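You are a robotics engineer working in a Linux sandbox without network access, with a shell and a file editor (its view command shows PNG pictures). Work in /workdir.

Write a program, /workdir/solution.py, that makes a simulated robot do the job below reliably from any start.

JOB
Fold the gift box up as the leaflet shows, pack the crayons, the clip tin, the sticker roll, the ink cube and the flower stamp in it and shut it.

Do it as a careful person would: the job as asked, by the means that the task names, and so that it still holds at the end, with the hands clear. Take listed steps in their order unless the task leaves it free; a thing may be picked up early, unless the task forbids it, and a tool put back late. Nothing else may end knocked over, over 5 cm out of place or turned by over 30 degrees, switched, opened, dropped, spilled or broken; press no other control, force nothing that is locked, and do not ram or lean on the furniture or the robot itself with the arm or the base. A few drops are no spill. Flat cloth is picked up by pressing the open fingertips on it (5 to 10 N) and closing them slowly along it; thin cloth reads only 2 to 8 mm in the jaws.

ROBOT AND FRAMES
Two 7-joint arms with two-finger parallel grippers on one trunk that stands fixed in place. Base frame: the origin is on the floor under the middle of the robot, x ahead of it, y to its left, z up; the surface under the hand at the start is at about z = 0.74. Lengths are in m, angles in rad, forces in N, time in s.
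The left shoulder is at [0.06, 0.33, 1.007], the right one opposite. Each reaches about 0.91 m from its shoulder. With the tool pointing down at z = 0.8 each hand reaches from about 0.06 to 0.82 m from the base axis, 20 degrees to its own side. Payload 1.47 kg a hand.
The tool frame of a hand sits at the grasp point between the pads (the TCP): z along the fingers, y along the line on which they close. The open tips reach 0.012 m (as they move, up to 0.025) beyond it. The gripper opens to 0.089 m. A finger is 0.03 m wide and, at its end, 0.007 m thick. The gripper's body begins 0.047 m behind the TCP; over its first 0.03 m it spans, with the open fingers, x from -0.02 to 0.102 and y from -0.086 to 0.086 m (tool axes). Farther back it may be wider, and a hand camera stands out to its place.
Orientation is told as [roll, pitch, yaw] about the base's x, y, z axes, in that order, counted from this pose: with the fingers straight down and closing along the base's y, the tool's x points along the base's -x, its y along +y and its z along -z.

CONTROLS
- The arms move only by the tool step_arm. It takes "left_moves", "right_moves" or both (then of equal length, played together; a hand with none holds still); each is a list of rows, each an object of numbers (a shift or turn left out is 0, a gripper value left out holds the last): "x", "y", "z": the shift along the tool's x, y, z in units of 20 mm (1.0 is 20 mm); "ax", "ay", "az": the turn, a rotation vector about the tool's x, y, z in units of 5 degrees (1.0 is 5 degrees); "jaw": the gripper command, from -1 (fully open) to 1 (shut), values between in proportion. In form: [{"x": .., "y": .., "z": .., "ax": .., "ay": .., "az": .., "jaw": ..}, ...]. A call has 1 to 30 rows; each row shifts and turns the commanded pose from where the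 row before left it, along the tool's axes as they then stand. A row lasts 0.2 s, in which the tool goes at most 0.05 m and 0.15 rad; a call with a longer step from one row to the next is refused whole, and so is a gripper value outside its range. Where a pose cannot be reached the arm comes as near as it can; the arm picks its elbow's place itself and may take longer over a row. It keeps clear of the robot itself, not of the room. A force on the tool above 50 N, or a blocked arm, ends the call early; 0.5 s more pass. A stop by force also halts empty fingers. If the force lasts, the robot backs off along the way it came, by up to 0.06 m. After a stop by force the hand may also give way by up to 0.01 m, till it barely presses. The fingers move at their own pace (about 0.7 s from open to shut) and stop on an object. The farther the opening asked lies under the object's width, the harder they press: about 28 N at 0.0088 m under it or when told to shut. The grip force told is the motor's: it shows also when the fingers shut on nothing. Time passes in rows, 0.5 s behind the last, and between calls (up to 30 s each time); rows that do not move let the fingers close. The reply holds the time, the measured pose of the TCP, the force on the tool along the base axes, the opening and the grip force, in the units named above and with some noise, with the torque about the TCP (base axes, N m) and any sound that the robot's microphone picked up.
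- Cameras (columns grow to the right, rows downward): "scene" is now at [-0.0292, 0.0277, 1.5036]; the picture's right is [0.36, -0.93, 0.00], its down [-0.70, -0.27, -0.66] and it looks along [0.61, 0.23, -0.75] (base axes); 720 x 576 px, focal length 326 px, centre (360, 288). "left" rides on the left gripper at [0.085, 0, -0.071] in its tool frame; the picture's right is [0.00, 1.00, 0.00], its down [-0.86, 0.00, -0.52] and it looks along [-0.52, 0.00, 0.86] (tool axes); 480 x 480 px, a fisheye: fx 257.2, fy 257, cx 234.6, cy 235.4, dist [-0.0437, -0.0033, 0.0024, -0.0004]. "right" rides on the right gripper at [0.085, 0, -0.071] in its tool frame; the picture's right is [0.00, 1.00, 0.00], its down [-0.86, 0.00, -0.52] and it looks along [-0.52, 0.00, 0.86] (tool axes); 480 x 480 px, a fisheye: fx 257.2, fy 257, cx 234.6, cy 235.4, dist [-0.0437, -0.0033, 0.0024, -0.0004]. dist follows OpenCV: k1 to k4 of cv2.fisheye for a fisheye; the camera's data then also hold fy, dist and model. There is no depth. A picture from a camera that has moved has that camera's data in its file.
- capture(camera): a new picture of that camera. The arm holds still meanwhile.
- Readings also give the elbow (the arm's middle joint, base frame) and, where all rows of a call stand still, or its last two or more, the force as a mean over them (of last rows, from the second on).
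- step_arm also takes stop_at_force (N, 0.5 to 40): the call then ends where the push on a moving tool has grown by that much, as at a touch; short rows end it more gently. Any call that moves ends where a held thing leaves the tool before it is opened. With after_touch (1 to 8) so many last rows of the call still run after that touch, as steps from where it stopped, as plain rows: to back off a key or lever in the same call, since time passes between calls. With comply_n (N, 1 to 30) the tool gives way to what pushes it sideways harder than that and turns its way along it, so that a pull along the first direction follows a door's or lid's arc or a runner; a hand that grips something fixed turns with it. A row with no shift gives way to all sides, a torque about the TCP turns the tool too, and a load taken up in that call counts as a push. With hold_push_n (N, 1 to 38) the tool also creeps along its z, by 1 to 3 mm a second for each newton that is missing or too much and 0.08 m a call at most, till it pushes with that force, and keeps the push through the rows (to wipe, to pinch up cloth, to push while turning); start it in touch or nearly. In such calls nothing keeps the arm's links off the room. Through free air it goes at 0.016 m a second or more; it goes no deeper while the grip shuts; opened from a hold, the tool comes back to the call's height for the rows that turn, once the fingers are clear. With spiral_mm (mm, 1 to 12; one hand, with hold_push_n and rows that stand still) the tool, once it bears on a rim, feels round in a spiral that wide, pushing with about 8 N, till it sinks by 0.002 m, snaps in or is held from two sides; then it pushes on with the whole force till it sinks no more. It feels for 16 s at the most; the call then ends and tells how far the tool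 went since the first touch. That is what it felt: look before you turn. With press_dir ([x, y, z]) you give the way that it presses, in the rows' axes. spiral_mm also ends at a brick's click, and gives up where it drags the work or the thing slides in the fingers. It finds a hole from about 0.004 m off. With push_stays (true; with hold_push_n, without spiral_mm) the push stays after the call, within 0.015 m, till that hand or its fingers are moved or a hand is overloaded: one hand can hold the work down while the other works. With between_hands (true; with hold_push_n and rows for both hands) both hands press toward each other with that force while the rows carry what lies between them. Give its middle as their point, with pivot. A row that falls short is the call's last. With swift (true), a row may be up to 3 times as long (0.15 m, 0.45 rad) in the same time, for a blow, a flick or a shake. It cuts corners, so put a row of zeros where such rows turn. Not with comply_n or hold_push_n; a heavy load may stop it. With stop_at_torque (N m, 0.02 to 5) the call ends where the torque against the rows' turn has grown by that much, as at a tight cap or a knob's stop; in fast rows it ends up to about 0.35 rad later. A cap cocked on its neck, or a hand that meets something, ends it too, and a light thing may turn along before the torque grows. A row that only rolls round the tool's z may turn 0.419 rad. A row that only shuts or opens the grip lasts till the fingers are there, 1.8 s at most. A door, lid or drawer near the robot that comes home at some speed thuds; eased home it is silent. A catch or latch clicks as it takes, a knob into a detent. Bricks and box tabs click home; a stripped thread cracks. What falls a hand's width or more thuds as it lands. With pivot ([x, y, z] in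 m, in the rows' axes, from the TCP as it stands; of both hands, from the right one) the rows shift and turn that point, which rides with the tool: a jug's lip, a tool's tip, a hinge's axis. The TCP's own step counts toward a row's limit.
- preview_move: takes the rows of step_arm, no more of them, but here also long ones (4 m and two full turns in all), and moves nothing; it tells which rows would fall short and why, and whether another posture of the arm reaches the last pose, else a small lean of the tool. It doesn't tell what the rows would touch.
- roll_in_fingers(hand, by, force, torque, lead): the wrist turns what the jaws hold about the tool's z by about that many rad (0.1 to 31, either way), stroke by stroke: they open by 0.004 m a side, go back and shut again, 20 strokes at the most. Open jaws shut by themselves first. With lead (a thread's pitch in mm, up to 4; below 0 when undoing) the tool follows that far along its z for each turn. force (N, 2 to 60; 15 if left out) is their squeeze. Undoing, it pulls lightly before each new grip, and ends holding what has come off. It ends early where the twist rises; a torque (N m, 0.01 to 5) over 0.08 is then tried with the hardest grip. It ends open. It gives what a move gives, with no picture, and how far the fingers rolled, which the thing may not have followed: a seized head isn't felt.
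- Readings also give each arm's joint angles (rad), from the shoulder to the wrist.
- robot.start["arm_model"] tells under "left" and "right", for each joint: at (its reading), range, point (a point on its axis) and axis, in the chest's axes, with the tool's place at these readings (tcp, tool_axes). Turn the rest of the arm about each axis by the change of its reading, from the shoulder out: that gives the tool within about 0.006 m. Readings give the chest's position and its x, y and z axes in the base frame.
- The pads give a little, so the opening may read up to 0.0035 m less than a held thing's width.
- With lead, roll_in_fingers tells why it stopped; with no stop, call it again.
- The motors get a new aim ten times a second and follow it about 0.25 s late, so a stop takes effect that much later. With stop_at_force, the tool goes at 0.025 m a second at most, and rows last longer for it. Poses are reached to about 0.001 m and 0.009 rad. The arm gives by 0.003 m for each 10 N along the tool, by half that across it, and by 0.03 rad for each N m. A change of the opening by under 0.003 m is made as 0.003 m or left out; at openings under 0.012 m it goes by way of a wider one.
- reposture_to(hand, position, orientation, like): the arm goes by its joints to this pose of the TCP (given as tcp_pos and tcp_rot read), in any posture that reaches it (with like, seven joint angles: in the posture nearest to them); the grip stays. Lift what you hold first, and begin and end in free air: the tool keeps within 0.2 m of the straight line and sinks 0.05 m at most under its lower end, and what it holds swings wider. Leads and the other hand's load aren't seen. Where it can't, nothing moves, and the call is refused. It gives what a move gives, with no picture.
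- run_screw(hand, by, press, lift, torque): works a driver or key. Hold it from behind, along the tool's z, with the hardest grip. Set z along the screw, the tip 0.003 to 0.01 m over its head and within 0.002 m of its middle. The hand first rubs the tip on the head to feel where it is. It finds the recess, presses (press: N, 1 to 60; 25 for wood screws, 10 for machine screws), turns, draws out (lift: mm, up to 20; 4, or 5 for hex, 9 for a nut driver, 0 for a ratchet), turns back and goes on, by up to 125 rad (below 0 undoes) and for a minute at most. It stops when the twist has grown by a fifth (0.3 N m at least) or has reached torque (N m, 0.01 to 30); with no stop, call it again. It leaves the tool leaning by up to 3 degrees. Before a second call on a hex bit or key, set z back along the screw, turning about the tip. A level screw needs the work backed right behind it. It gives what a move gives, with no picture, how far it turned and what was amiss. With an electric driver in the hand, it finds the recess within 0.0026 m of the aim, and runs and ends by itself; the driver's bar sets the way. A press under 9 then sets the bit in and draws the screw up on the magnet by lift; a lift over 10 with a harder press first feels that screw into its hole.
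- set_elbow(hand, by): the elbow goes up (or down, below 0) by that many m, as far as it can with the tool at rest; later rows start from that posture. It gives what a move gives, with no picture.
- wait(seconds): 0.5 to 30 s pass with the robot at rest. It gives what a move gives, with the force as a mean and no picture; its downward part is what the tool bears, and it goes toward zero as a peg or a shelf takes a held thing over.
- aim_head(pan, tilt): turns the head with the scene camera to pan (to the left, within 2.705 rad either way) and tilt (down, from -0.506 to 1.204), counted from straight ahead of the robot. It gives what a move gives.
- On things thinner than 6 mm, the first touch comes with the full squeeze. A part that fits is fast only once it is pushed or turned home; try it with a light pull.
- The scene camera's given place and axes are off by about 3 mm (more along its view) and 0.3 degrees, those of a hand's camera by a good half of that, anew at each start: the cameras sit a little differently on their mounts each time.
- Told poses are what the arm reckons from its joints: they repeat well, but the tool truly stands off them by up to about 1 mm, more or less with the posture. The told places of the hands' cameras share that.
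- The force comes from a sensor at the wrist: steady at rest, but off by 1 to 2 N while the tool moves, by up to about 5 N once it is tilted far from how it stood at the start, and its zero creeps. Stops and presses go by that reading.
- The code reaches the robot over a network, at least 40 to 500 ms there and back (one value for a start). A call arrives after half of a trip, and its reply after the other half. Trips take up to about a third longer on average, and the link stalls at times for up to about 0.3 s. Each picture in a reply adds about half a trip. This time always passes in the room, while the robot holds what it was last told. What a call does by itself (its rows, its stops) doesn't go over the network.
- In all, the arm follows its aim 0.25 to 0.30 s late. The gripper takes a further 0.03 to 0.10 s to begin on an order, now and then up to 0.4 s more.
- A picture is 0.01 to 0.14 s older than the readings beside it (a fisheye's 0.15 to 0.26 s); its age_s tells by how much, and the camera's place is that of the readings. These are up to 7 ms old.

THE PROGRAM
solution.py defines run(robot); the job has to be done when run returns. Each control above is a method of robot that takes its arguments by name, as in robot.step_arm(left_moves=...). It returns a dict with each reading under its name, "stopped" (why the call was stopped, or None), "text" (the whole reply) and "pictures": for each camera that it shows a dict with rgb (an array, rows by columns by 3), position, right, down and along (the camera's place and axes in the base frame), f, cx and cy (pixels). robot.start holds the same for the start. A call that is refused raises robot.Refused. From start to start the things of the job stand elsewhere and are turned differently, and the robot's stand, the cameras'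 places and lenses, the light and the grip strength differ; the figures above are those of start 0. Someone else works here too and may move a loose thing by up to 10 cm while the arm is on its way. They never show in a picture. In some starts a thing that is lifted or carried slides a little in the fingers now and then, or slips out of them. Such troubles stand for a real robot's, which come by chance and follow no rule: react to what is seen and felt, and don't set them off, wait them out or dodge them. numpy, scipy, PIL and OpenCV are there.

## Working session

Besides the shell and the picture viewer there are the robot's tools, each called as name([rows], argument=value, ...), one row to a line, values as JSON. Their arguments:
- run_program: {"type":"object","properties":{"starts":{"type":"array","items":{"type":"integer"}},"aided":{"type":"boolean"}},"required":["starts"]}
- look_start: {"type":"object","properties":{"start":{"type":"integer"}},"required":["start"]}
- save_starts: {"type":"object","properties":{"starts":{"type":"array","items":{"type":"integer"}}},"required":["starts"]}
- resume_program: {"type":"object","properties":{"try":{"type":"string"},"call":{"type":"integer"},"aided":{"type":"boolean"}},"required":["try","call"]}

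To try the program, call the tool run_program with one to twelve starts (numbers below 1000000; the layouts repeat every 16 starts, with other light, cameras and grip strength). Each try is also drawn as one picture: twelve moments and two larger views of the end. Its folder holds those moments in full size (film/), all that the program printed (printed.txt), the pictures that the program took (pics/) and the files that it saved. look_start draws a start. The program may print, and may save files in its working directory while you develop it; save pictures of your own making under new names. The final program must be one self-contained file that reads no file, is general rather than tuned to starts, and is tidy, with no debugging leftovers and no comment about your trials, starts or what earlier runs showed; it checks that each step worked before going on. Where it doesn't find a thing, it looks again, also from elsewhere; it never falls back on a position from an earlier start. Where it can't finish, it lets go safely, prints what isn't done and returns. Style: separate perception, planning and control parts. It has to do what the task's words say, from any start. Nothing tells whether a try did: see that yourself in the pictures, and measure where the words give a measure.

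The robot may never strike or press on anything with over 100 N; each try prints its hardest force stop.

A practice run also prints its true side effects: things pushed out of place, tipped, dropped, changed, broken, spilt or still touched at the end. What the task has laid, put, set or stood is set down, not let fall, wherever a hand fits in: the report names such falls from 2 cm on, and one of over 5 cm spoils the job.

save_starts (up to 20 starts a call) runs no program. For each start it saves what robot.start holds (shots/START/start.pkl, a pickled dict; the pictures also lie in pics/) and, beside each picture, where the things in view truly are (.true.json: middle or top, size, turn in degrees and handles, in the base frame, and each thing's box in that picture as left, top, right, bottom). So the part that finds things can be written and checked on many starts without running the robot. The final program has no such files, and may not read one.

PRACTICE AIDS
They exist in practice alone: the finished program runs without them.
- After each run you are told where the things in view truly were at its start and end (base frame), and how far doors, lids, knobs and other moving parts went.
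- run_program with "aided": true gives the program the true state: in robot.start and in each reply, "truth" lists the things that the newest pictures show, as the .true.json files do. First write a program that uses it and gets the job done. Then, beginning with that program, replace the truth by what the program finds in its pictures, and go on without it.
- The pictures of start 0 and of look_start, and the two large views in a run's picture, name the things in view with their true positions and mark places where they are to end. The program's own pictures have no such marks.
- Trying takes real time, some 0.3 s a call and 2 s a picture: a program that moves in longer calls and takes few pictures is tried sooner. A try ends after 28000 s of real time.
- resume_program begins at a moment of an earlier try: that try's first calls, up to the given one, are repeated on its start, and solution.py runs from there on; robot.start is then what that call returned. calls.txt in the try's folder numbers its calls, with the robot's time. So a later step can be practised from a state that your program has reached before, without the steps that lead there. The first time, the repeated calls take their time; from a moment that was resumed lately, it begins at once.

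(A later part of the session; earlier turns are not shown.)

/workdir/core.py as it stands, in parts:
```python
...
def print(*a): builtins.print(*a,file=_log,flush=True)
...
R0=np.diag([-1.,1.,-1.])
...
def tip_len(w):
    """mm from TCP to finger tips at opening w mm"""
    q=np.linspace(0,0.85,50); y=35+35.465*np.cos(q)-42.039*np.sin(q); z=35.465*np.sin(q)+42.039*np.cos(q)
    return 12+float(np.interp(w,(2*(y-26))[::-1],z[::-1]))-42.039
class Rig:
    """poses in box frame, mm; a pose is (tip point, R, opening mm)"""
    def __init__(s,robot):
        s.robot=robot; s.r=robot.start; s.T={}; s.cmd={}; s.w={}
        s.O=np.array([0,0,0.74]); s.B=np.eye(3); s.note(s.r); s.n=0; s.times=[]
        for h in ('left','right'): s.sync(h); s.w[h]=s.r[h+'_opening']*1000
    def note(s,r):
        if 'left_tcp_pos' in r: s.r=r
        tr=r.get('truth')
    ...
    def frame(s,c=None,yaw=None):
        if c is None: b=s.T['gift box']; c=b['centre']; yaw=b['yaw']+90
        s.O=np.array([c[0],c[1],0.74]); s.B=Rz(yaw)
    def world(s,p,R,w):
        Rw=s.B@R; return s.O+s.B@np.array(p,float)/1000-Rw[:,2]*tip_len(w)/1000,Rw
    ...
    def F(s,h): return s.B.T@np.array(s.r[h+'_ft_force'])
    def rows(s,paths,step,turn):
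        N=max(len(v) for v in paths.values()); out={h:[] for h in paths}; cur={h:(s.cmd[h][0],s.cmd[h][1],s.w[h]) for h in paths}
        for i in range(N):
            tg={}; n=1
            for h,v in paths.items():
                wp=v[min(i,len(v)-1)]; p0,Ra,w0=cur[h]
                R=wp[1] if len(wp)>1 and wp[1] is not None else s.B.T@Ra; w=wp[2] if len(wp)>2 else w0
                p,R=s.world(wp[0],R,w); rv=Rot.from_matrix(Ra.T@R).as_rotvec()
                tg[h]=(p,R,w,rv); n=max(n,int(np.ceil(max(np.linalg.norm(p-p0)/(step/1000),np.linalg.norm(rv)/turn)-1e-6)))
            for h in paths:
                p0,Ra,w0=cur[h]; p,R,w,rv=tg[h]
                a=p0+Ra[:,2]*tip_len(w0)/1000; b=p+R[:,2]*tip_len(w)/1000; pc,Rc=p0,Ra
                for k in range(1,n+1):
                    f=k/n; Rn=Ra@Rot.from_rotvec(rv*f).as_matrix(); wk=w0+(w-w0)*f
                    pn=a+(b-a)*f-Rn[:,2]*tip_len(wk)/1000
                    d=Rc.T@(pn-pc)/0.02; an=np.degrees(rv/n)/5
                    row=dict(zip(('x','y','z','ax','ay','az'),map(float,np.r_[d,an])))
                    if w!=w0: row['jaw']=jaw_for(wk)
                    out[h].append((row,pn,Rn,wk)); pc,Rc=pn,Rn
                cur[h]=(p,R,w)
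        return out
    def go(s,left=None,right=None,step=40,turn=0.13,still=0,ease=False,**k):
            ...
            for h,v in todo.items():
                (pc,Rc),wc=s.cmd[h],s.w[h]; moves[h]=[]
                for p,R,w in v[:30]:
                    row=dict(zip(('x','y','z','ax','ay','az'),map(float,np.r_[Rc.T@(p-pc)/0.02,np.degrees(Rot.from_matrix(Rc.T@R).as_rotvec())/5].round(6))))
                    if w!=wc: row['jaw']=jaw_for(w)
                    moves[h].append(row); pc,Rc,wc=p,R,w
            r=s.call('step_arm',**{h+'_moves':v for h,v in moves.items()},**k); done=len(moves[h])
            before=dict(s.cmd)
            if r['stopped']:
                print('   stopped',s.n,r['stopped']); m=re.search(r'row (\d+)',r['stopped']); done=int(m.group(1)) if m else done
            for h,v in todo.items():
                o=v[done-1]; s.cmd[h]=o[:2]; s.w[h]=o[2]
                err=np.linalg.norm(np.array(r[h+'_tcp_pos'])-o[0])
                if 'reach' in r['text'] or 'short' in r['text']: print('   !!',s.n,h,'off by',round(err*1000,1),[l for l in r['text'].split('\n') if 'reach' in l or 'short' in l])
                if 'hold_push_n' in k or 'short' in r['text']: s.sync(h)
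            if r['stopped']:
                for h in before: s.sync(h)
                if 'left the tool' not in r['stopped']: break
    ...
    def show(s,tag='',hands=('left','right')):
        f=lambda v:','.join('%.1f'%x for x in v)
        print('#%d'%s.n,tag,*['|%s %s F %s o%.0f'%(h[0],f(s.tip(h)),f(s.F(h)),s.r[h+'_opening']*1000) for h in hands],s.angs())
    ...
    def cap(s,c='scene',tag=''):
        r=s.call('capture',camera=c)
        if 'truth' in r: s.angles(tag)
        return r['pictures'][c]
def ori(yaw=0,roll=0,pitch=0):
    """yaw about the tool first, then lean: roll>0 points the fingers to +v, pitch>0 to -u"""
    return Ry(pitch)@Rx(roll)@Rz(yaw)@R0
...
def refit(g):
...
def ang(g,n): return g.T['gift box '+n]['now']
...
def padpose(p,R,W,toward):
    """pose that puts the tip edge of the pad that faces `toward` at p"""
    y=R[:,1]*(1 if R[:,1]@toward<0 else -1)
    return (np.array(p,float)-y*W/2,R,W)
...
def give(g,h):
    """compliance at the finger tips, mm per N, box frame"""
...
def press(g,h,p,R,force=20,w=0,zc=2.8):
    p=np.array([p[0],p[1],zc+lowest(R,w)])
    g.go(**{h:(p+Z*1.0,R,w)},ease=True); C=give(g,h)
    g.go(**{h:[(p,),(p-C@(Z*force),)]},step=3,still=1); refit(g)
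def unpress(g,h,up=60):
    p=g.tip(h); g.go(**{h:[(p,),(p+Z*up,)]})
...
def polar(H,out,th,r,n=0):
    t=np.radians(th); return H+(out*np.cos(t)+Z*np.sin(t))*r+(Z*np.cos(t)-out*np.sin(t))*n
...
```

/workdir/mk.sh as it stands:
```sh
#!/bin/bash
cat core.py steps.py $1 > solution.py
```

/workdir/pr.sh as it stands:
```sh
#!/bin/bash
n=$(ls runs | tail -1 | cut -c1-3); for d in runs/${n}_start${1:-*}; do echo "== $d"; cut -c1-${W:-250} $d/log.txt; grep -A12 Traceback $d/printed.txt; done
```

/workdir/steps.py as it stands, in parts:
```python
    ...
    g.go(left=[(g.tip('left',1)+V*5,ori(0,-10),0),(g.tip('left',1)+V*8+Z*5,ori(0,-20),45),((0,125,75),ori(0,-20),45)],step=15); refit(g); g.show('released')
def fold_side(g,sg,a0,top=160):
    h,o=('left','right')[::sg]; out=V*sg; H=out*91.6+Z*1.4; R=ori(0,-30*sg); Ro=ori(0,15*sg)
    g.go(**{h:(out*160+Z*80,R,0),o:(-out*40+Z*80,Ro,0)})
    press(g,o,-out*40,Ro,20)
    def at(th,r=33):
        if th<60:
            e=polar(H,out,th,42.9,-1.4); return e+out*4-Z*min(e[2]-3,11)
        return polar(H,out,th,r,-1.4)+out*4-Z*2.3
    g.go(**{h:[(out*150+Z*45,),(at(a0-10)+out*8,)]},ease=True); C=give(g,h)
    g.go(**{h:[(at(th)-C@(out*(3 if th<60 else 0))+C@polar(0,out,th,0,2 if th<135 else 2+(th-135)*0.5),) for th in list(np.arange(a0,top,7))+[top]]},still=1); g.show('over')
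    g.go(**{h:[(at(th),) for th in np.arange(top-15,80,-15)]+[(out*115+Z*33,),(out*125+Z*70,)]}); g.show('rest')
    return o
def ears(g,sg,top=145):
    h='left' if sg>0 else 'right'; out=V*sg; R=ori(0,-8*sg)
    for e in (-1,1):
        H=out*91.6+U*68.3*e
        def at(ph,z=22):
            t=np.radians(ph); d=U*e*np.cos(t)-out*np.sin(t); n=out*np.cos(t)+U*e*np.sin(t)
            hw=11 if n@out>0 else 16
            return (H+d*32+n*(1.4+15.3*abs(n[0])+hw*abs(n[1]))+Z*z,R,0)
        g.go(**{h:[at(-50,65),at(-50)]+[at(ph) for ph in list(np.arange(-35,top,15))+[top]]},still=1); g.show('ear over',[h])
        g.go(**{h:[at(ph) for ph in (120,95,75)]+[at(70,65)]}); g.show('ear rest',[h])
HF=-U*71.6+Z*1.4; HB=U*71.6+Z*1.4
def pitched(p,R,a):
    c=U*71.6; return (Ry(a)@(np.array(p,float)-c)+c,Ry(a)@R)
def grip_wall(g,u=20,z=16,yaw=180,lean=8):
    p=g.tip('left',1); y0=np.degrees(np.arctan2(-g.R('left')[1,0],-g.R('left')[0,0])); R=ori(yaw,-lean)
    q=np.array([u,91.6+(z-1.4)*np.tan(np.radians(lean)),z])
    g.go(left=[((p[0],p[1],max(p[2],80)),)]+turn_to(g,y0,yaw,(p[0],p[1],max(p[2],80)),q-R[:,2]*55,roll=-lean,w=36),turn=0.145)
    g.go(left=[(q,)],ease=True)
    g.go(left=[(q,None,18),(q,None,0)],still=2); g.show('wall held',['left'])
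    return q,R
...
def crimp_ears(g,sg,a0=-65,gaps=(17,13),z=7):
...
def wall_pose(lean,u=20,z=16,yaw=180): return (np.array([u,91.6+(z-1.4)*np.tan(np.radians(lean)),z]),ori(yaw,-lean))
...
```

```bash
cd /workdir; ./pr.sh
```

```text
== runs/024_start13
#1  | SL=90 SR=95 eLB=-24 eLF=-24 eRB=-43 eRF=-43 box 429,204,1 y-1 t0
#6 ear 15 |l -114.2,93.2,8.5 F 0.4,0.8,-0.3 o0 | SL=90 SR=95 eLF=16 eRB=-43 eRF=-43 box -0,-1,1 y-1 t0
#7 ear crimped |l -46.1,84.2,11.0 F 0.2,-0.4,-0.4 o17 | SL=89 SR=95 eLF=158 eRB=-43 eRF=-43 box 4,-3,1 y-3 t0
#8 ear rest |l -92.8,91.1,73.2 F 0.5,-0.2,-0.1 o44 | SL=88 SR=95 eLF=84 eRB=-43 eRF=-43 box 4,-3,1 y-3 t0
#10 ear 15 |l 114.3,92.5,7.9 F 0.3,0.3,-0.3 o0 | SL=88 SR=95 eLB=13 eRB=-43 eRF=-43 box 4,-3,1 y-3 t0
#11 ear crimped |l 45.8,86.5,11.1 F 0.2,-0.5,0.1 o13 | SL=86 SR=95 eLB=169 eLF=84 eRB=-43 eRF=-43 box 2,-3,1 y-2 t0
#12 ear rest |l 92.8,90.5,72.8 F -0.2,0.1,-0.4 o44 | SL=86 SR=95 eLB=89 eRB=-43 eRF=-43 box 2,-3,1 y-2 t0
#17 wall held |l 20.1,91.4,15.4 F 0.2,-0.5,-0.4 o3 | SL=90 SR=95 eLB=89 eLF=84 eRB=-43 eRF=-43 box -0,-0,1 y-2 t0
#18  | SL=90 SR=95 eLB=89 eLF=84 eRB=-43 eRF=-43 box -0,-0,1 y-2 t0
#20 ear 15 |r -114.3,-93.2,8.7 F -0.1,-0.2,0.0 o0 | SL=90 SR=95 eLB=89 eLF=84 eRF=14 box -0,-0,2 y-2 t0
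   stopped 21 stopped in row 11 (right hand): the held thing left the tool; the commanded pose is now the measured one
#22 ear crimped |r -48.3,-84.1,10.4 F -5.6,2.4,-0.9 o17 | SL=90 SR=94 eLB=89 eLF=84 eRF=94 box 21,-4,3 y10 t0
#23 ear rest |r -90.8,-92.1,73.5 F 0.1,0.2,-0.1 o44 | SL=90 SR=94 eLB=89 eLF=84 eRF=94 box -2,1,2 y-3 t0
#25 ear 15 |r 116.9,-95.5,9.8 F 0.2,-0.1,0.1 o0 | SL=90 SR=94 eLB=89 eLF=84 eRB=10 box -3,1,2 y-3 t0
#26 ear crimped |r 48.8,-87.8,12.3 F 0.5,0.8,0.5 o14 | SL=90 SR=90 eLB=89 eLF=84 eRB=161 eRF=55 box -4,1,2 y-3 t0
#27 ear rest |r 94.7,-93.5,73.6 F -0.3,-0.0,-0.1 o44 | SL=90 SR=90 eLB=89 eLF=84 eRB=85 box -3,1,2 y-3 t0
#28  | SL=90 SR=90 eLB=89 eLF=84 eRB=85 box -3,1,2 y-3 t0
#29 pitched |l 22.2,92.7,25.6 F -0.9,-0.2,2.6 o3 |r -138.7,3.8,86.5 F 0.5,0.4,-0.1 o60 | B=12 SL=90 eLB=89 eLF=84 eRF=55 box -1,1,16 y-3 t12
#30 under |l 22.6,92.6,25.7 F 0.5,-0.3,2.3 o3 |r -116.9,3.9,41.5 F -0.8,0.4,0.1 o60 | B=12 SL=90 SR=90 eLB=89 eLF=84 eRF=55 box -0,1,16 y-3 t12
#31 raised |l 18.3,92.7,15.1 F 3.0,0.4,1.1 o3 |r -83.1,6.9,54.1 F -2.8,0.0,0.0 o40 | B=2 F=58 SL=90 SR=71 T=3 eLB=89 eLF=88 eRF=76 box -0,1,2 y-2 t0
#32 pinched |l 18.2,92.5,15.1 F 3.2,0.1,1.2 o3 |r -98.0,7.4,42.9 F -2.3,0.3,0.1 o3 | B=2 F=58 I=-3 SL=90 SR=72 eLB=89 eLF=88 eRF=77 box -1,1,2 y-2 t0
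#33 down |l 19.5,92.9,15.2 F 4.5,0.6,1.0 o3 |r -114.9,8.3,15.5 F -6.1,-2.0,6.3 o3 | B=2 F=11 I=11 SL=90 SR=77 T=67 eLB=89 eLF=84 eRF=55 box -0,2,2 y-2 t0
#34 creased |l 20.2,94.3,15.7 F 12.2,5.0,-4.3 o3 |r -110.7,10.1,21.2 F -12.1,-5.2,12.4 o4 | B=2 F=16 I=12 SL=90 SR=79 T=92 eLB=89 eLF=84 eRF=61 box 1,3,2 y-3 t1
#35 back |l 18.9,92.3,15.5 F 4.0,-0.2,2.6 o3 |r -109.1,6.9,28.5 F -4.8,1.1,2.4 o3 | B=2 F=30 SL=90 SR=76 T=58 eLB=89 eLF=85 eRF=62 box -0,1,2 y-2 t0
#36 free |l 17.4,92.3,15.1 F 0.2,-0.3,1.9 o3 |r -111.3,-3.2,81.1 F 0.3,0.3,0.2 o40 | B=2 F=28 SL=90 SR=76 T=49 eLB=89 eLF=84 eRF=60 box -3,1,2 y-3 t0
#37  | B=2 F=28 SL=90 SR=76 T=49 eLB=89 eLF=84 eRF=60 box -3,1,2 y-3 t0
#38  | B=2 F=28 SL=90 SR=76 T=49 eLB=89 eLF=84 eRF=60 box -3,1,2 y-3 t0
#39 behind |l 18.0,92.4,15.2 F 2.2,0.7,2.4 o3 |r -77.1,0.4,37.1 F -1.5,0.5,-0.5 o71 | B=2 F=30 SL=90 SR=74 T=49 eLB=89 eLF=84 eRF=61 box -1,1,2 y-3 t0
#40 front up |l 21.5,92.5,17.0 F 6.7,0.6,2.8 o4 |r -48.9,-0.4,56.0 F -6.5,-0.0,-0.2 o57 | B=2 F=86 SL=92 SR=72 T=44 eLB=89 eLF=90 eRF=95 box 5,-0,8 y-1 t3
#41 roll |l 21.1,92.2,16.5 F 6.4,0.1,1.9 o3 |r -50.5,-0.3,41.8 F -6.0,0.6,0.1 o50 | B=2 F=79 I=7 SL=92 SR=83 T=73 eLB=89 eLF=89 eRF=88 box 4,-0,7 y-1 t2
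#42 roll |l 20.5,91.7,16.7 F 5.2,-1.2,2.0 o3 |r -49.8,-0.8,39.1 F -5.2,1.5,0.2 o50 | B=2 F=82 I=8 SL=92 SR=85 T=76 eLB=89 eLF=89 eRF=88 box 3,-0,7 y-1 t2
#43 roll |l 19.8,91.6,16.3 F 4.6,-1.8,1.8 o3 |r -48.8,-0.8,37.1 F -4.2,1.7,0.0 o49 | B=2 F=86 I=8 SL=92 SR=87 T=79 eLB=89 eLF=90 eRF=89 box 2,-0,7 y-1 t3
#44 roll |l 19.4,92.9,15.2 F 4.3,0.1,0.0 o3 |r -49.0,-0.7,30.6 F -3.7,-1.8,5.1 o49 | B=2 F=88 I=8 SL=90 SR=88 T=79 eLB=89 eLF=90 eRF=89 box 1,1,2 y-2 t0
#45 roll |l 19.4,93.4,15.3 F 4.2,1.1,0.2 o3 |r -49.8,-0.2,29.1 F -2.7,-7.0,18.0 o49 | B=2 F=87 I=8 SL=90 SR=88 T=81 eLB=89 eLF=89 eRF=89 box 1,2,2 y-2 t0
#46  | B=2 F=87 I=8 SL=90 SR=88 T=81 eLB=89 eLF=89 eRB=85 eRF=89 box 1,2,2 y-2 t0
#47  | B=2 F=87 I=8 SL=90 SR=88 T=81 eLB=89 eLF=89 eRF=89 box 1,2,2 y-2 t0
```

```bash
cd /workdir; python3 - <<'EOF'
s=open('steps.py').read()
i=s.index('def fold_side'); j=s.index('def ears')
s=s[:i]+'''def fold_side(g,sg,a0):
    h,o=('left','right')[::sg]; out=V*sg; H=out*91.6+Z*1.4; R=ori(0,-30*sg); Ro=ori(0,15*sg)
    g.go(**{h:(out*160+Z*80,R,0),o:(-out*40+Z*80,Ro,0)})
    press(g,o,-out*40,Ro,20)
    def at(th,r=38):
        if th<60:
            e=polar(H,out,th,42.9,-1.4); return e+out*4-Z*min(e[2]-3,11)
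        return polar(H,out,th,min(r,33+max(0,th-100)/6),-1.4)+out*4-Z*2.3
    g.go(**{h:[(out*150+Z*45,),(at(a0-10)+out*8,)]},ease=True); C=give(g,h)
    P=[(at(th)-C@(out*(3 if th<60 else 0))+C@polar(0,out,th,0,2),) for th in np.arange(a0,136,7)]
    P+=[(at(th)+C@polar(0,out,th,0,f),) for th,f in ((140,6),(143,10),(146,14),(149,18),(152,20),(153,21))]
    g.go(**{h:P},still=6); g.show('over',[h])
    g.go(**{h:[(at(140),),(at(95)+Z*15,),(out*125+Z*70,)]}); g.show('rest',[h])
    return o
'''+s[j:]
s+='''def sweep_front(g,L,beta=8,lean=35,v0=0,shift=6):
    off=V*v0; TH=HF+Z*43.2
    def back(E,ln,ov,W=0):
        R=ori(-90,beta,-ln); y=R[:,1]*np.sign(R[0,1]); return (E+off+R[:,2]*ov-y*(W/2+7.5),R,W)
    edge=lambda f:polar(HF,-U,f,91.4,-1.4)
    E=pitched(edge(0),ori(),12)[0]-Z*5
    g.go(left=pitched(*L,12),right=[((-60,-100,130),ori(-45,beta/2,-lean/2),0),back(E-U*22+Z*45,lean,16)],turn=0.145); g.show('pitched')
    g.go(right=[back(E-U*22,lean,16),back(E,lean,16)],step=20,ease=True)
    fs=(29,30,32,35,42,49,56,63,70,77,84,90)
    g.go(left=[pitched(*L,a) for a in (9,6,3,0)]+[(L[0]-Z*1.5,L[1])],right=[back(edge(f)+U*shift*min(1,f/60),np.interp(f,[45,84],[lean,0]),np.interp(f,[45,90],[16,9])) for f in fs],step=20,still=1); g.show('raised')
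    def over(th,W=0):
        p=back(polar(TH,-U,90+th,41,-1.4)+U*np.interp(th,[0,15,70],[shift,shift+4,3]),0,0,W); return (p[0]+Z*2,)+p[1:]
    g.go(right=[over(t) for t in (7,14,21,28)],step=15,still=1); g.show('over')
    g.go(right=[over(t) for t in (38,48,58,68)]+[over(72,20),over(76,40),over(84,40)],step=15,still=1); g.show('over')
    def both(th,d=35):
        q=polar(TH,-U,90+th,d,-1.4); return padpose(q+off+U*2+Z*2,ori(-90,beta),q[0]+73.5,-U)
    for ths in ((95,),(105,),(115,125),(135,145),(155,163,170)):
        g.go(right=[both(t) for t in ths],step=15,still=1); g.show('roll')
        if np.linalg.norm(g.F('right'))>20: return
    R=ori(-90,beta)
    g.go(right=((-68.3+1,v0,11),R,0),still=3); g.show('squeezed')
    g.go(right=[((-68.3,v0,11),R,30),((-68.3,v0-10,80),R,30)],still=1); g.show('let go')
'''
open('steps.py','w').write(s)
EOF
cat > e9.py <<'EOF'
def run(robot):
    g=Rig(robot); g.cap('scene'); g.frame(); refit(g)
    o=fold_side(g,-1,round(ang(g,'right side'))); unpress(g,o,80)
    fold_side(g,1,round(ang(g,'left side')))
    crimp_ears(g,1); unpress(g,'right',80); g.go(right=((0,-130,80),)); refit(g)
    L=grip_wall(g,u=10,lean=0); g.cap('left')
    crimp_ears(g,-1); g.cap('scene')
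    sweep_front(g,L); g.cap('right'); g.cap('scene')
EOF
./mk.sh e9.py
```

```text
(no output)
```

resume_program(try="017_start13", call=21, aided=true)

```text
start 13: the program ran to its end; ended at 181 s after 52 calls; force stops 0; side effects: swap inner is still touched; swap left side is still touched; picture: runs/025_start13/film.png
truly, at the start (base frame, m): gift box middle [0.464, 0.218, 0.741], turned -97.0 degrees; crayons middle [0.618, -0.143, 0.753], turned -122.0 degrees; gift box inside top [0.466, 0.218, 0.743], turned -97.0 degrees; clip tin middle [0.506, -0.033, 0.753], turned -108.0 degrees; sticker roll middle [0.53, -0.148, 0.753], turned -118.0 degrees; ink cube middle [0.464, -0.113, 0.753], turned -124.0 degrees; flower stamp middle [0.572, -0.068, 0.754], turned -110.0 degrees; gift box front wall middle [0.372, 0.229, 0.741], turned to -0.0 degrees (shut 90.0, open 0.0); gift box left side middle [0.477, 0.331, 0.741], turned to 0.0 degrees (shut 90.0, open 0.0); gift box wall top middle [0.347, 0.232, 0.741], turned to -0.0 degrees (shut 90.0, open 0.0); gift box back wall middle [0.557, 0.208, 0.741], turned to -0.0 degrees (shut 90.0, open 0.0); gift box inner wall middle [0.323, 0.234, 0.741], turned to 0.0 degrees (shut 90.0, open 0.0); gift box left front ear middle [0.382, 0.341, 0.741], turned to -0.0 degrees (shut 90.0, open 0.0); gift box right side middle [0.451, 0.106, 0.741], turned to 0.0 degrees (shut 90.0, open 0.0); gift box left back ear middle [0.569, 0.32, 0.741], turned to 0.0 degrees (shut 90.0, open 0.0); gift box right front ear middle [0.357, 0.117, 0.741], turned to -0.0 degrees (shut 90.0, open 0.0)
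truly, at the end (base frame, m): gift box middle [0.436, 0.201, 0.742], turned -92.0 degrees; crayons middle [0.618, -0.143, 0.753], turned -122.0 degrees; gift box inside top [0.438, 0.201, 0.743], turned -92.0 degrees; clip tin middle [0.506, -0.033, 0.753], turned -108.0 degrees; sticker roll middle [0.53, -0.148, 0.753], turned -118.0 degrees; ink cube middle [0.464, -0.113, 0.753], turned -124.0 degrees; flower stamp middle [0.572, -0.068, 0.754], turned -110.0 degrees; gift box left side middle [0.44, 0.293, 0.763], turned to 89.7 degrees (shut 90.0, open 0.0); gift box inner wall middle [0.349, 0.205, 0.805], turned to 1.7 degrees (shut 90.0, open 0.0); gift box left back ear middle [0.507, 0.265, 0.763], turned to 89.6 degrees (shut 90.0, open 0.0); gift box wall top middle [0.342, 0.205, 0.782], turned to 47.1 degrees (shut 90.0, open 0.0); gift box front wall middle [0.353, 0.205, 0.76], turned to 57.1 degrees (shut 90.0, open 0.0); gift box left front ear middle [0.369, 0.269, 0.764], turned to 87.3 degrees (shut 90.0, open 0.0); gift box right front ear middle [0.362, 0.137, 0.766], turned to 83.8 degrees (shut 90.0, open 0.0); gift box back wall middle [0.529, 0.197, 0.742], turned to 1.1 degrees (shut 90.0, open 0.0); gift box right side middle [0.432, 0.107, 0.763], turned to 83.2 degrees (shut 90.0, open 0.0)
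truly, parts that move: gift box front wall turns from 90 (shut) to 0 (open) degrees: -0 at the start, -0 to 91.3 on the way, 57.1 at the end; gift box left side turns from 90 (shut) to 0 (open) degrees: 0 at the start, 0 to 158.8 on the way, 89.7 at the end; gift box wall top turns from 90 (shut) to 0 (open) degrees: -0 at the start, -0 to 86.4 on the way, 47.1 at the end; gift box back wall turns from 90 (shut) to 0 (open) degrees: -0 at the start, -0 to 10.4 on the way, 1.1 at the end; gift box inner wall turns from 90 (shut) to 0 (open) degrees: 0 at the start, 0 to 12.6 on the way, 1.7 at the end; gift box left front ear turns from 90 (shut) to 0 (open) degrees: -0 at the start, -71.5 to 157.9 on the way, 87.3 at the end; gift box right side turns from 90 (shut) to 0 (open) degrees: 0 at the start, 0 to 154.8 on the way, 83.2 at the end; gift box left back ear turns from 90 (shut) to 0 (open) degrees: 0 at the start, -71.5 to 170 on the way, 89.6 at the end
```

```bash
cd /workdir; ./pr.sh
```

```text
== runs/025_start13
#1  | SL=47 SR=24 box 430,204,1 y-2 t0
#6 over |r 0.9,-62.3,16.0 F 2.0,-6.9,10.3 o0 | SL=47 SR=155 eRB=-58 eRF=-58 box -0,1,1 y-2 t0
#7 rest |r -0.7,-124.5,69.7 F -0.6,0.4,-0.2 o0 | SL=47 SR=83 eRB=-28 eRF=-28 box -0,1,1 y-2 t0
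#13 over |l 0.9,61.9,14.3 F 3.8,7.2,12.3 o0 | SL=159 SR=83 eLB=-72 eLF=-72 eRB=-28 eRF=-28 box -0,-0,1 y-2 t0
#14 rest |l 0.3,124.1,70.0 F 0.1,-0.1,-0.3 o0 | SL=84 SR=83 eLB=-34 eLF=-34 eRB=-28 eRF=-28 box -0,-0,1 y-2 t0
#16 ear 15 |l -114.3,92.6,8.4 F 0.1,0.0,-0.4 o0 | SL=84 SR=83 eLF=19 eRB=-28 eRF=-28 box -0,-0,1 y-2 t0
#17 ear crimped |l -45.6,84.5,10.8 F 0.7,-0.5,-0.2 o18 | SL=88 SR=82 eLF=158 eRB=-28 eRF=-28 box 4,-3,1 y-3 t0
#18 ear rest |l -92.7,91.1,72.8 F 0.6,-0.2,-0.2 o44 | SL=84 SR=82 eLF=84 eRB=-28 eRF=-28 box 4,-3,1 y-3 t0
#20 ear 15 |l 113.8,93.0,7.8 F 0.4,0.3,-0.8 o0 | SL=84 SR=82 eLB=13 eRB=-28 eRF=-28 box 4,-3,1 y-3 t0
#21 ear crimped |l 45.7,86.6,10.5 F 0.1,-0.5,0.2 o13 | SL=85 SR=82 eLB=170 eLF=84 eRB=-28 eRF=-28 box 4,-3,1 y-3 t0
#22 ear rest |l 92.8,92.1,72.4 F 0.6,-0.3,-0.1 o44 | SL=84 SR=82 eLB=90 eLF=84 eRB=-28 eRF=-28 box 4,-3,1 y-3 t0
#27 wall held |l 10.3,92.2,14.7 F 0.2,-0.2,-0.4 o3 | SL=90 SR=82 eLB=90 eLF=84 eRB=-28 eRF=-28 box 0,0,2 y-3 t0
#28  | SL=90 SR=82 eLB=90 eLF=84 eRB=-28 eRF=-28 box 0,0,2 y-3 t0
#30 ear 15 |r -113.9,-92.6,8.8 F -0.1,-0.2,-0.1 o0 | SL=90 SR=82 eLB=90 eLF=84 eRF=21 box 0,0,2 y-3 t0
#31 ear crimped |r -46.2,-84.9,10.6 F -1.8,-1.6,0.0 o17 | SL=90 SR=90 eLB=90 eLF=84 eRF=158 box 2,0,2 y-2 t0
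#32 ear rest |r -92.6,-90.3,73.1 F -0.0,0.1,0.0 o44 | SL=90 SR=82 eLB=90 eLF=84 eRF=84 box 0,0,2 y-3 t0
#34 ear 15 |r 114.4,-92.7,8.7 F 0.3,-0.2,0.1 o0 | SL=90 SR=82 eLB=90 eLF=84 eRB=19 box 1,0,2 y-3 t0
#35 ear crimped |r 46.7,-86.7,11.8 F 1.7,-1.2,0.8 o13 | SL=90 SR=90 eLB=90 eLF=84 eRB=164 eRF=84 box -1,0,2 y-4 t0
#36 ear rest |r 93.1,-91.5,74.0 F 0.5,0.3,0.2 o44 | SL=90 SR=83 eLB=90 eLF=84 eRB=87 box 0,0,2 y-3 t0
#37  | SL=90 SR=83 eLB=90 eLF=84 eRB=87 box 0,0,2 y-3 t0
#38 pitched |l 14.9,91.5,27.3 F 0.5,-0.3,1.0 o3 |r -175.5,2.5,71.2 F 0.5,0.7,-0.7 o0 | B=10 SL=90 eLB=90 eLF=84 eRF=84 box 3,-1,17 y-2 t12
   !! 40 left off by 1.5 ['right hand out of reach, approached as far as the arm can: row 11 (row 11: the arm would meet the other arm; short by 0.004 m and 0.035 rad)']
   !! 40 right off by 14.1 ['right hand out of reach, approached as far as the arm can: row 11 (row 11: the arm would meet the other arm; short by 0.004 m and 0.035 rad)']
#40 raised |l 11.2,92.1,14.7 F 1.4,0.1,3.0 o3 |r -87.6,2.4,82.0 F -1.7,0.3,0.0 o0 | B=2 F=82 I=5 SL=91 SR=82 T=6 eLB=90 eLF=89 eRF=88 box 2,-1,4 y-2 t1
   !! 41 right off by 35.4 ['right hand out of reach, approached as far as the arm can: row 1 (row 1: the arm would meet the other arm; short by 0.011 m and 0.017 rad)']
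#41 over |l 11.3,92.2,14.7 F 1.4,0.4,3.0 o3 |r -87.2,1.8,81.2 F -1.2,-0.5,0.3 o0 | B=2 F=83 I=5 SL=91 SR=82 T=6 eLB=90 eLF=89 eRF=88 box 2,0,3 y-2 t1
   !! 42 right off by 43.9 ['right hand out of reach, approached as far as the arm can: row 1 (row 1: the arm would meet the other arm; short by 0.013 m and 0.017 rad)']
#42 over |l 11.3,92.2,14.7 F 1.7,0.7,2.8 o3 |r -87.2,1.8,81.7 F -1.2,-0.4,0.3 o0 | B=2 F=83 I=5 SL=91 SR=82 T=6 eLB=90 eLF=89 eRF=88 box 2,0,3 y-2 t1
#43 roll |l 11.7,92.1,14.7 F 3.5,0.7,2.3 o3 |r -52.0,3.4,51.5 F -2.3,0.9,7.2 o38 | B=2 F=91 I=13 SL=90 SR=82 T=52 eLB=90 eLF=91 eRF=97 box 3,-1,1 y-2 t0
#44 roll |l 11.6,92.1,14.7 F 3.3,0.8,2.1 o3 |r -54.0,3.4,45.0 F -3.3,1.6,5.5 o38 | B=2 F=91 I=11 SL=90 SR=83 T=58 eLB=90 eLF=94 eRF=98 box 3,-1,1 y-2 t0
   stopped 45 stopped in row 3 (right hand): the held thing left the tool; the commanded pose is now the measured one
#46 roll |l 12.0,92.0,14.5 F 3.5,-0.2,-1.4 o3 |r -57.4,3.8,33.4 F -5.0,2.0,8.1 o34 | B=2 F=91 I=6 SL=90 SR=83 T=54 eLB=90 eLF=105 eRF=97 box 4,-0,2 y-2 t0
#47 roll |l 12.1,91.9,14.6 F 4.2,0.5,-1.2 o3 |r -59.5,4.1,27.9 F -2.6,1.6,12.9 o31 | B=2 F=91 I=5 SL=90 SR=84 T=60 eLB=90 eLF=102 eRF=98 box 4,-0,2 y-2 t0
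#48 roll |l 12.1,91.9,14.7 F 3.6,0.5,-1.0 o3 |r -60.3,4.5,25.9 F 0.9,0.6,17.7 o31 | B=2 F=90 I=5 SL=90 SR=85 T=72 eLB=90 eLF=90 eRF=98 box 4,-0,2 y-2 t0
#49 squeezed |l 12.0,91.9,14.7 F 3.4,0.5,-1.0 o3 |r -61.6,4.2,24.2 F 0.5,0.2,17.6 o31 | B=2 F=87 I=5 SL=90 SR=88 T=86 eLB=90 eLF=89 eRF=95 box 4,-0,2 y-2 t0
#50 let go |l 11.1,91.9,14.9 F 0.8,0.2,-0.1 o3 |r -66.8,-10.9,78.3 F -0.0,0.3,0.0 o30 | F=59 I=2 SL=90 SR=83 T=47 eLB=90 eLF=88 eRF=84 box 2,-1,2 y-2 t0
#51  | F=57 I=2 SL=90 SR=83 T=47 eLB=90 eLF=87 eRF=84 box 2,-1,2 y-2 t0
#52  | F=57 I=2 SL=90 SR=83 T=47 eLB=90 eLF=87 eRF=84 box 2,-1,2 y-2 t0
```

```bash
cd /workdir; python3 - <<'EOF'
s=open('steps.py').read()
s=s.replace("def sweep_front(g,L,beta=8,","def sweep_front(g,L,beta=22,")
s=s.replace("return (E+off+R[:,2]*ov-y*(W/2+7.5),R,W)","return (E+off+R[:,2]*ov-y*(W/2+7.5),R,W)")
s=s.replace("return (p[0]+Z*2,)+p[1:]","return (p[0]+Z*15*np.sin(np.radians(beta))*min(1,th/40),)+p[1:]")
s=s.replace("return padpose(q+off+U*2+Z*2,ori(-90,beta),q[0]+73.5,-U)","b=np.interp(th,[90,135],[beta,8]); return padpose(q+off+U*2+Z*15*np.sin(np.radians(b)),ori(-90,b),q[0]+73.5,-U)")
s=s.replace("""    R=ori(-90,beta)
    g.go(right=((-68.3+1""","""    R=ori(-90,8)
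    g.go(right=((-68.3+1""")
open('steps.py','w').write(s)
s=open('core.py').read()
s=s.replace("""            if r['stopped']:
                for h in before""","""            if 'out of reach' in r['text'] and s.strict: raise RuntimeError('reach')
            if r['stopped']:
                for h in before""").replace("s.n=0; s.times=[]","s.n=0; s.times=[]; s.strict=True")
open('core.py','w').write(s)
EOF
cat > e9.py <<'EOF'
def run(robot):
    g=Rig(robot); g.cap('scene'); g.frame(); refit(g); g.w['left']=0
    L=wall_pose(0,u=10)
    sweep_front(g,L); g.cap('right'); g.cap('scene')
EOF
./mk.sh e9.py; sed -n 57,59p runs/025_start13/calls.txt
```

```text
57 151.5 s step_arm
58 152.1 s capture
59 155.8 s step_arm
```

resume_program(try="025_start13", call=58, aided=true)

```text
start 13: the program crashed; ended at 165 s after 5 calls; force stops 0; side effects: swap inner is still touched; swap left side is still touched; picture: runs/026_start13/film.png
truly, at the start (base frame, m): gift box middle [0.464, 0.218, 0.741], turned -97.0 degrees; crayons middle [0.618, -0.143, 0.753], turned -122.0 degrees; gift box inside top [0.466, 0.218, 0.743], turned -97.0 degrees; clip tin middle [0.506, -0.033, 0.753], turned -108.0 degrees; sticker roll middle [0.53, -0.148, 0.753], turned -118.0 degrees; ink cube middle [0.464, -0.113, 0.753], turned -124.0 degrees; flower stamp middle [0.572, -0.068, 0.754], turned -110.0 degrees; gift box front wall middle [0.372, 0.229, 0.741], turned to -0.0 degrees (shut 90.0, open 0.0); gift box left side middle [0.477, 0.331, 0.741], turned to 0.0 degrees (shut 90.0, open 0.0); gift box wall top middle [0.347, 0.232, 0.741], turned to -0.0 degrees (shut 90.0, open 0.0); gift box back wall middle [0.557, 0.208, 0.741], turned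 to -0.0 degrees (shut 90.0, open 0.0); gift box inner wall middle [0.323, 0.234, 0.741], turned to 0.0 degrees (shut 90.0, open 0.0); gift box left front ear middle [0.382, 0.341, 0.741], turned to -0.0 degrees (shut 90.0, open 0.0); gift box right side middle [0.451, 0.106, 0.741], turned to 0.0 degrees (shut 90.0, open 0.0); gift box left back ear middle [0.569, 0.32, 0.741], turned to 0.0 degrees (shut 90.0, open 0.0); gift box right front ear middle [0.357, 0.117, 0.741], turned to -0.0 degrees (shut 90.0, open 0.0)
truly, at the end (base frame, m): gift box middle [0.437, 0.201, 0.742], turned -91.0 degrees; crayons middle [0.618, -0.143, 0.753], turned -122.0 degrees; gift box inside top [0.439, 0.201, 0.743], turned -91.0 degrees; clip tin middle [0.506, -0.033, 0.753], turned -108.0 degrees; sticker roll middle [0.53, -0.148, 0.753], turned -118.0 degrees; ink cube middle [0.464, -0.113, 0.753], turned -124.0 degrees; flower stamp middle [0.572, -0.068, 0.754], turned -110.0 degrees; gift box left side middle [0.44, 0.292, 0.763], turned to 90.0 degrees (shut 90.0, open 0.0); gift box inner wall middle [0.376, 0.202, 0.811], turned to 9.5 degrees (shut 90.0, open 0.0); gift box wall top middle [0.367, 0.203, 0.788], turned to 11.9 degrees (shut 90.0, open 0.0); gift box left back ear middle [0.507, 0.266, 0.763], turned to 89.7 degrees (shut 90.0, open 0.0); gift box left front ear middle [0.371, 0.267, 0.763], turned to 91.1 degrees (shut 90.0, open 0.0); gift box front wall middle [0.366, 0.203, 0.763], turned to 90.7 degrees (shut 90.0, open 0.0); gift box right front ear middle [0.368, 0.135, 0.767], turned to 91.2 degrees (shut 90.0, open 0.0); gift box back wall middle [0.531, 0.199, 0.742], turned to 1.8 degrees (shut 90.0, open 0.0); gift box right side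 middle [0.435, 0.106, 0.763], turned to 81.9 degrees (shut 90.0, open 0.0)
truly, parts that move: gift box front wall turns from 90 (shut) to 0 (open) degrees: -0 at the start, -0 to 90.7 on the way, 90.7 at the end; gift box left side turns from 90 (shut) to 0 (open) degrees: 0 at the start, 0 to 158.8 on the way, 90 at the end; gift box wall top turns from 90 (shut) to 0 (open) degrees: -0 at the start, -0 to 11.9 on the way, 11.9 at the end; gift box back wall turns from 90 (shut) to 0 (open) degrees: -0 at the start, -0 to 8.9 on the way, 1.8 at the end; gift box inner wall turns from 90 (shut) to 0 (open) degrees: 0 at the start, 0 to 9.5 on the way, 9.5 at the end; gift box left front ear turns from 90 (shut) to 0 (open) degrees: -0 at the start, -71.5 to 157.9 on the way, 91.1 at the end; gift box right side turns from 90 (shut) to 0 (open) degrees: 0 at the start, 0 to 154.8 on the way, 81.9 at the end; gift box left back ear turns from 90 (shut) to 0 (open) degrees: 0 at the start, -71.5 to 170 on the way, 89.7 at the end
Traceback (most recent call last):
  File "solution.py", line 318, in run
    sweep_front(g,L); g.cap('right'); g.cap('scene')
    ~~~~~~~~~~~^^^^^
  File "solution.py", line 305, in sweep_front
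    g.go(right=[over(t) for t in (7,14,21,28)],step=15,still=1); g.show('over')
    ~~~~^^^^^^^^^^^^^^^^^^^^^^^^^^^^^^^^^^^^^^^^^^^^^^^^^^^^^^^
  File "solution.py", line 95, in go
    if 'out of reach' in r['text'] and s.strict: raise RuntimeError('reach')
                                                 ^^^^^^^^^^^^^^^^^^^^^^^^^^^
RuntimeError: reach
```

```bash
cd /workdir; ./pr.sh
```

```text
== runs/026_start13
#1  | SL=90 SR=83 eLB=90 eLF=84 eRB=87 box 434,202,2 y-3 t0
#2 pitched |l 15.1,91.6,28.5 F 0.6,-0.2,-0.1 o3 |r -176.6,5.6,73.0 F 1.2,0.5,0.6 o0 | B=9 SL=90 eLB=90 eLF=84 eRB=87 eRF=84 box 3,-0,18 y-3 t12
#4 raised |l 10.6,92.3,14.6 F 1.9,0.9,1.7 o3 |r -75.3,2.8,84.3 F -1.3,-0.3,0.2 o0 | B=2 F=91 I=5 SL=90 SR=82 T=6 eLB=90 eLF=90 eRF=91 box 1,0,2 y-2 t0
   !! 5 right off by 8.2 ['right hand out of reach, approached as far as the arm can: row 4 (row 4: the arm would meet the other arm; short by 0.004 m and 0.0 rad)']
Traceback (most recent call last):
  File "solution.py", line 318, in run
    sweep_front(g,L); g.cap('right'); g.cap('scene')
    ~~~~~~~~~~~^^^^^
  File "solution.py", line 305, in sweep_front
    g.go(right=[over(t) for t in (7,14,21,28)],step=15,still=1); g.show('over')
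    ~~~~^^^^^^^^^^^^^^^^^^^^^^^^^^^^^^^^^^^^^^^^^^^^^^^^^^^^^^^
  File "solution.py", line 95, in go
    if 'out of reach' in r['text'] and s.strict: raise RuntimeError('reach')
```

```bash
cd /workdir; python3 - <<'EOF'
import cv2,glob
im=cv2.imread(sorted(glob.glob('runs/026_start13/film/*'))[-1]); print(im.shape)
cv2.imwrite('tmp/s.png',cv2.resize(im[60:340,60:580],None,fx=2,fy=2,interpolation=cv2.INTER_CUBIC))
EOF
cat kin.py | head -50; python3 -c "
import pickle,numpy as np
np.set_printoptions(precision=3,suppress=True)
s=pickle.load(open('/workdir/shots/13/start.pkl','rb'))
print(s.keys())
for h in ('left','right'):
  for k,v in s['arm_model'][h].items(): print(h,k,np.array(v).tolist())
"
```

```text
(400, 640, 3)
import numpy as np, pickle
from scipy.spatial.transform import Rotation as Rot
class Arm:
    def __init__(s,m,chest):
        s.q0=np.array(m['at']); s.lim=np.array(m['range']); s.P=np.array(m['point'])+chest; s.A=np.array(m['axis']); s.A/=np.linalg.norm(s.A,axis=1)[:,None]
        s.tcp=np.array(m['tcp'])+chest; s.R=np.array(m['tool_axes']).T
    def fk(s,q):
        R=np.eye(3); t=np.zeros(3); P=[];A=[]
        for i in range(7):
            p=R@s.P[i]+t; a=R@s.A[i]; P.append(p);A.append(a)
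            Q=Rot.from_rotvec(a*(q[i]-s.q0[i])).as_matrix(); R=Q@R; t=Q@(t-p)+p
        return R@s.tcp+t,R@s.R,np.array(P),np.array(A)
    def jac(s,q,at=None):
        p,R,P,A=s.fk(q); at=p if at is None else at
        return np.vstack([np.cross(A,at-P).T,A.T])
dict_keys(['stopped', 'text', 'time_s', 'left_tcp_pos', 'left_tcp_rot', 'left_ft_force', 'left_moment', 'left_opening', 'left_gripper_force', 'left_joint angles', 'left_elbow', 'right_tcp_pos', 'right_tcp_rot', 'right_ft_force', 'right_moment', 'right_opening', 'right_gripper_force', 'right_joint angles', 'right_elbow', 'chest position', 'chest axes', 'head pan, tilt', 'pictures', 'arm_model'])
left at [1.29835, -0.44942, -0.88575, 2.13314, -0.35709, 1.32156, -2.58728]
left range [[-3.05433, 3.05433], [-2.02458, 2.05949], [-3.05433, 3.05433], [-0.05236, 3.15905], [-3.05433, 3.05433], [-1.65806, 3.10669], [-3.05433, 3.05433]]
left point [[0.06, 0.33, 0.0], [0.06, 0.33, 0.0], [0.0258, 0.4526, 0.2639], [0.073, 0.4347, 0.2783], [0.3843, 0.273, 0.2639], [0.3843, 0.273, 0.2639], [0.4489, 0.2331, 0.1668]]
left axis [[0.0, 0.0, -1.0], [0.9631, 0.269, 0.0], [0.1169, -0.4184, -0.9007], [0.4218, 0.842, -0.3364], [-0.823, 0.5112, 0.2478], [0.5282, 0.8491, 0.0023], [-0.0003, -0.0026, 1.0]]
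left slides [False, False, False, False, False, False, False]
left tcp [0.4489, 0.2335, 0.017]
left tool_axes [[-1.0, 0.0021, -0.0003], [0.0021, 1.0, 0.0026], [0.0003, 0.0026, -1.0]]
right at [1.4186, -0.49585, -0.84614, 2.12319, -0.37158, 1.37672, -2.43072]
right range [[-3.05433, 3.05433], [-2.02458, 2.05949], [-3.05433, 3.05433], [-0.05236, 3.15905], [-3.05433, 3.05433], [-1.65806, 3.10669], [-3.05433, 3.05433]]
right point [[0.06, -0.33, 0.0], [0.06, -0.33, 0.0], [0.0389, -0.4678, 0.2577], [0.0824, -0.4435, 0.2743], [0.3658, -0.2363, 0.279], [0.3658, -0.2363, 0.279], [0.4234, -0.1867, 0.182]]
right axis [[0.0, 0.0, 1.0], [-0.9884, 0.1517, 0.0], [-0.0722, -0.4703, 0.8796], [-0.5553, 0.7515, 0.3563], [0.7432, 0.6406, -0.193], [-0.6529, 0.7574, 0.0], [-0.0001, -0.0001, -1.0]]
right slides [False, False, False, False, False, False, False]
right tcp [0.4234, -0.1867, 0.0322]
right tool_axes [[-1.0, -0.0005, 0.0001], [-0.0005, 1.0, -0.0001], [-0.0001, -0.0001, -1.0]]
```

View /workdir/tmp/s.png

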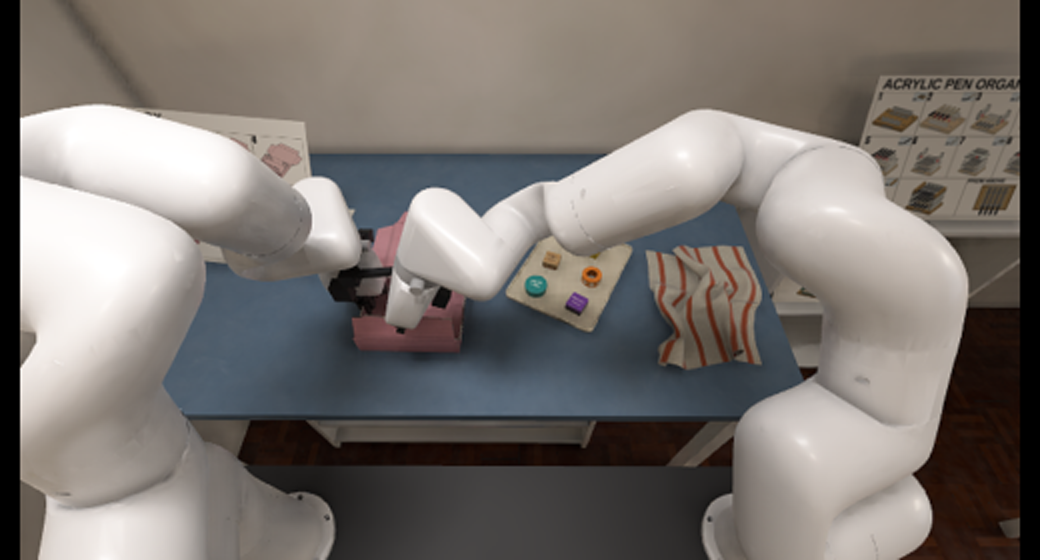

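```bash
cd /workdir; python3 - <<'EOF'
s=open('core.py').read()
i=s.index("    def rows("); j=s.index("    def go(")
s=s[:i]+'''    def rows(s,paths,step,turn):
        N=max(len(v) for v in paths.values()); out={h:[] for h in paths}; cur={h:(s.cmd[h][0],s.cmd[h][1],s.w[h]) for h in paths}
        for i in range(N):
            tg={}; n=1
            for h,v in paths.items():
                wp=v[min(i,len(v)-1)]; p0,Ra,w0=cur[h]
                R=wp[1] if len(wp)>1 and wp[1] is not None else s.B.T@Ra; w=wp[2] if len(wp)>2 else w0
                p,R=s.world(wp[0],R,w); a,b=split(Ra,h),split(R,h)
                tg[h]=(p,R,w,a,b); d=b-a
                n=max(n,int(np.ceil(max(np.linalg.norm(p-p0)/(step/1000),(np.linalg.norm(d)+0.3*min(abs(d[2]),np.linalg.norm(d[:2])))/turn)-1e-6)))
            for h in paths:
                p0,Ra,w0=cur[h]; p,R,w,qa,qb=tg[h]
                a=p0+Ra[:,2]*tip_len(w0)/1000; b=p+R[:,2]*tip_len(w)/1000
                for k in range(1,n+1):
                    f=k/n; Rn=join(qa+(qb-qa)*f); wk=w0+(w-w0)*f if k<n else w
                    out[h].append((None,a+(b-a)*f-Rn[:,2]*tip_len(wk)/1000,Rn,wk))
                cur[h]=(p,R,w)
        return out
'''+s[j:]
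s=s.replace("class Rig:",'''def split(R,h):
    z=R[:,2]; ax=np.cross([0,0,-1.],z); sn=np.linalg.norm(ax); rv=ax*np.arctan2(sn,-z[2])/max(sn,1e-12)
    Q=Rot.from_rotvec(-rv).as_matrix()@R@R0.T; lo=np.radians(-35 if h=='left' else -315)
    return np.r_[rv[:2],(np.arctan2(Q[1,0],Q[0,0])-lo)%(2*np.pi)+lo]
def join(q): return Rot.from_rotvec([q[0],q[1],0]).as_matrix()@Rot.from_rotvec([0,0,q[2]]).as_matrix()@R0
class Rig:''')
open('core.py','w').write(s)
s=open('steps.py').read()
i=s.index('def sweep_front'); t=s[i:].replace('ori(-90,','ori(90,').replace('beta=22','beta=6').replace('[beta,8]','[beta,6]').replace('ori(90,8)','ori(90,6)')
t=t.replace("g.go(left=pitched(*L,12),right=[((-60,-100,130),ori(-45,beta/2,-lean/2),0),back(E-U*22+Z*45,lean,16)],turn=0.145)","g.go(right=((-60,-110,130),ori(90),0),turn=0.145); g.go(left=pitched(*L,12),right=back(E-U*22+Z*45,lean,16))")
open('steps.py','w').write(s[:i]+t)
EOF
./mk.sh e9.py
```

```text
(no output)
```

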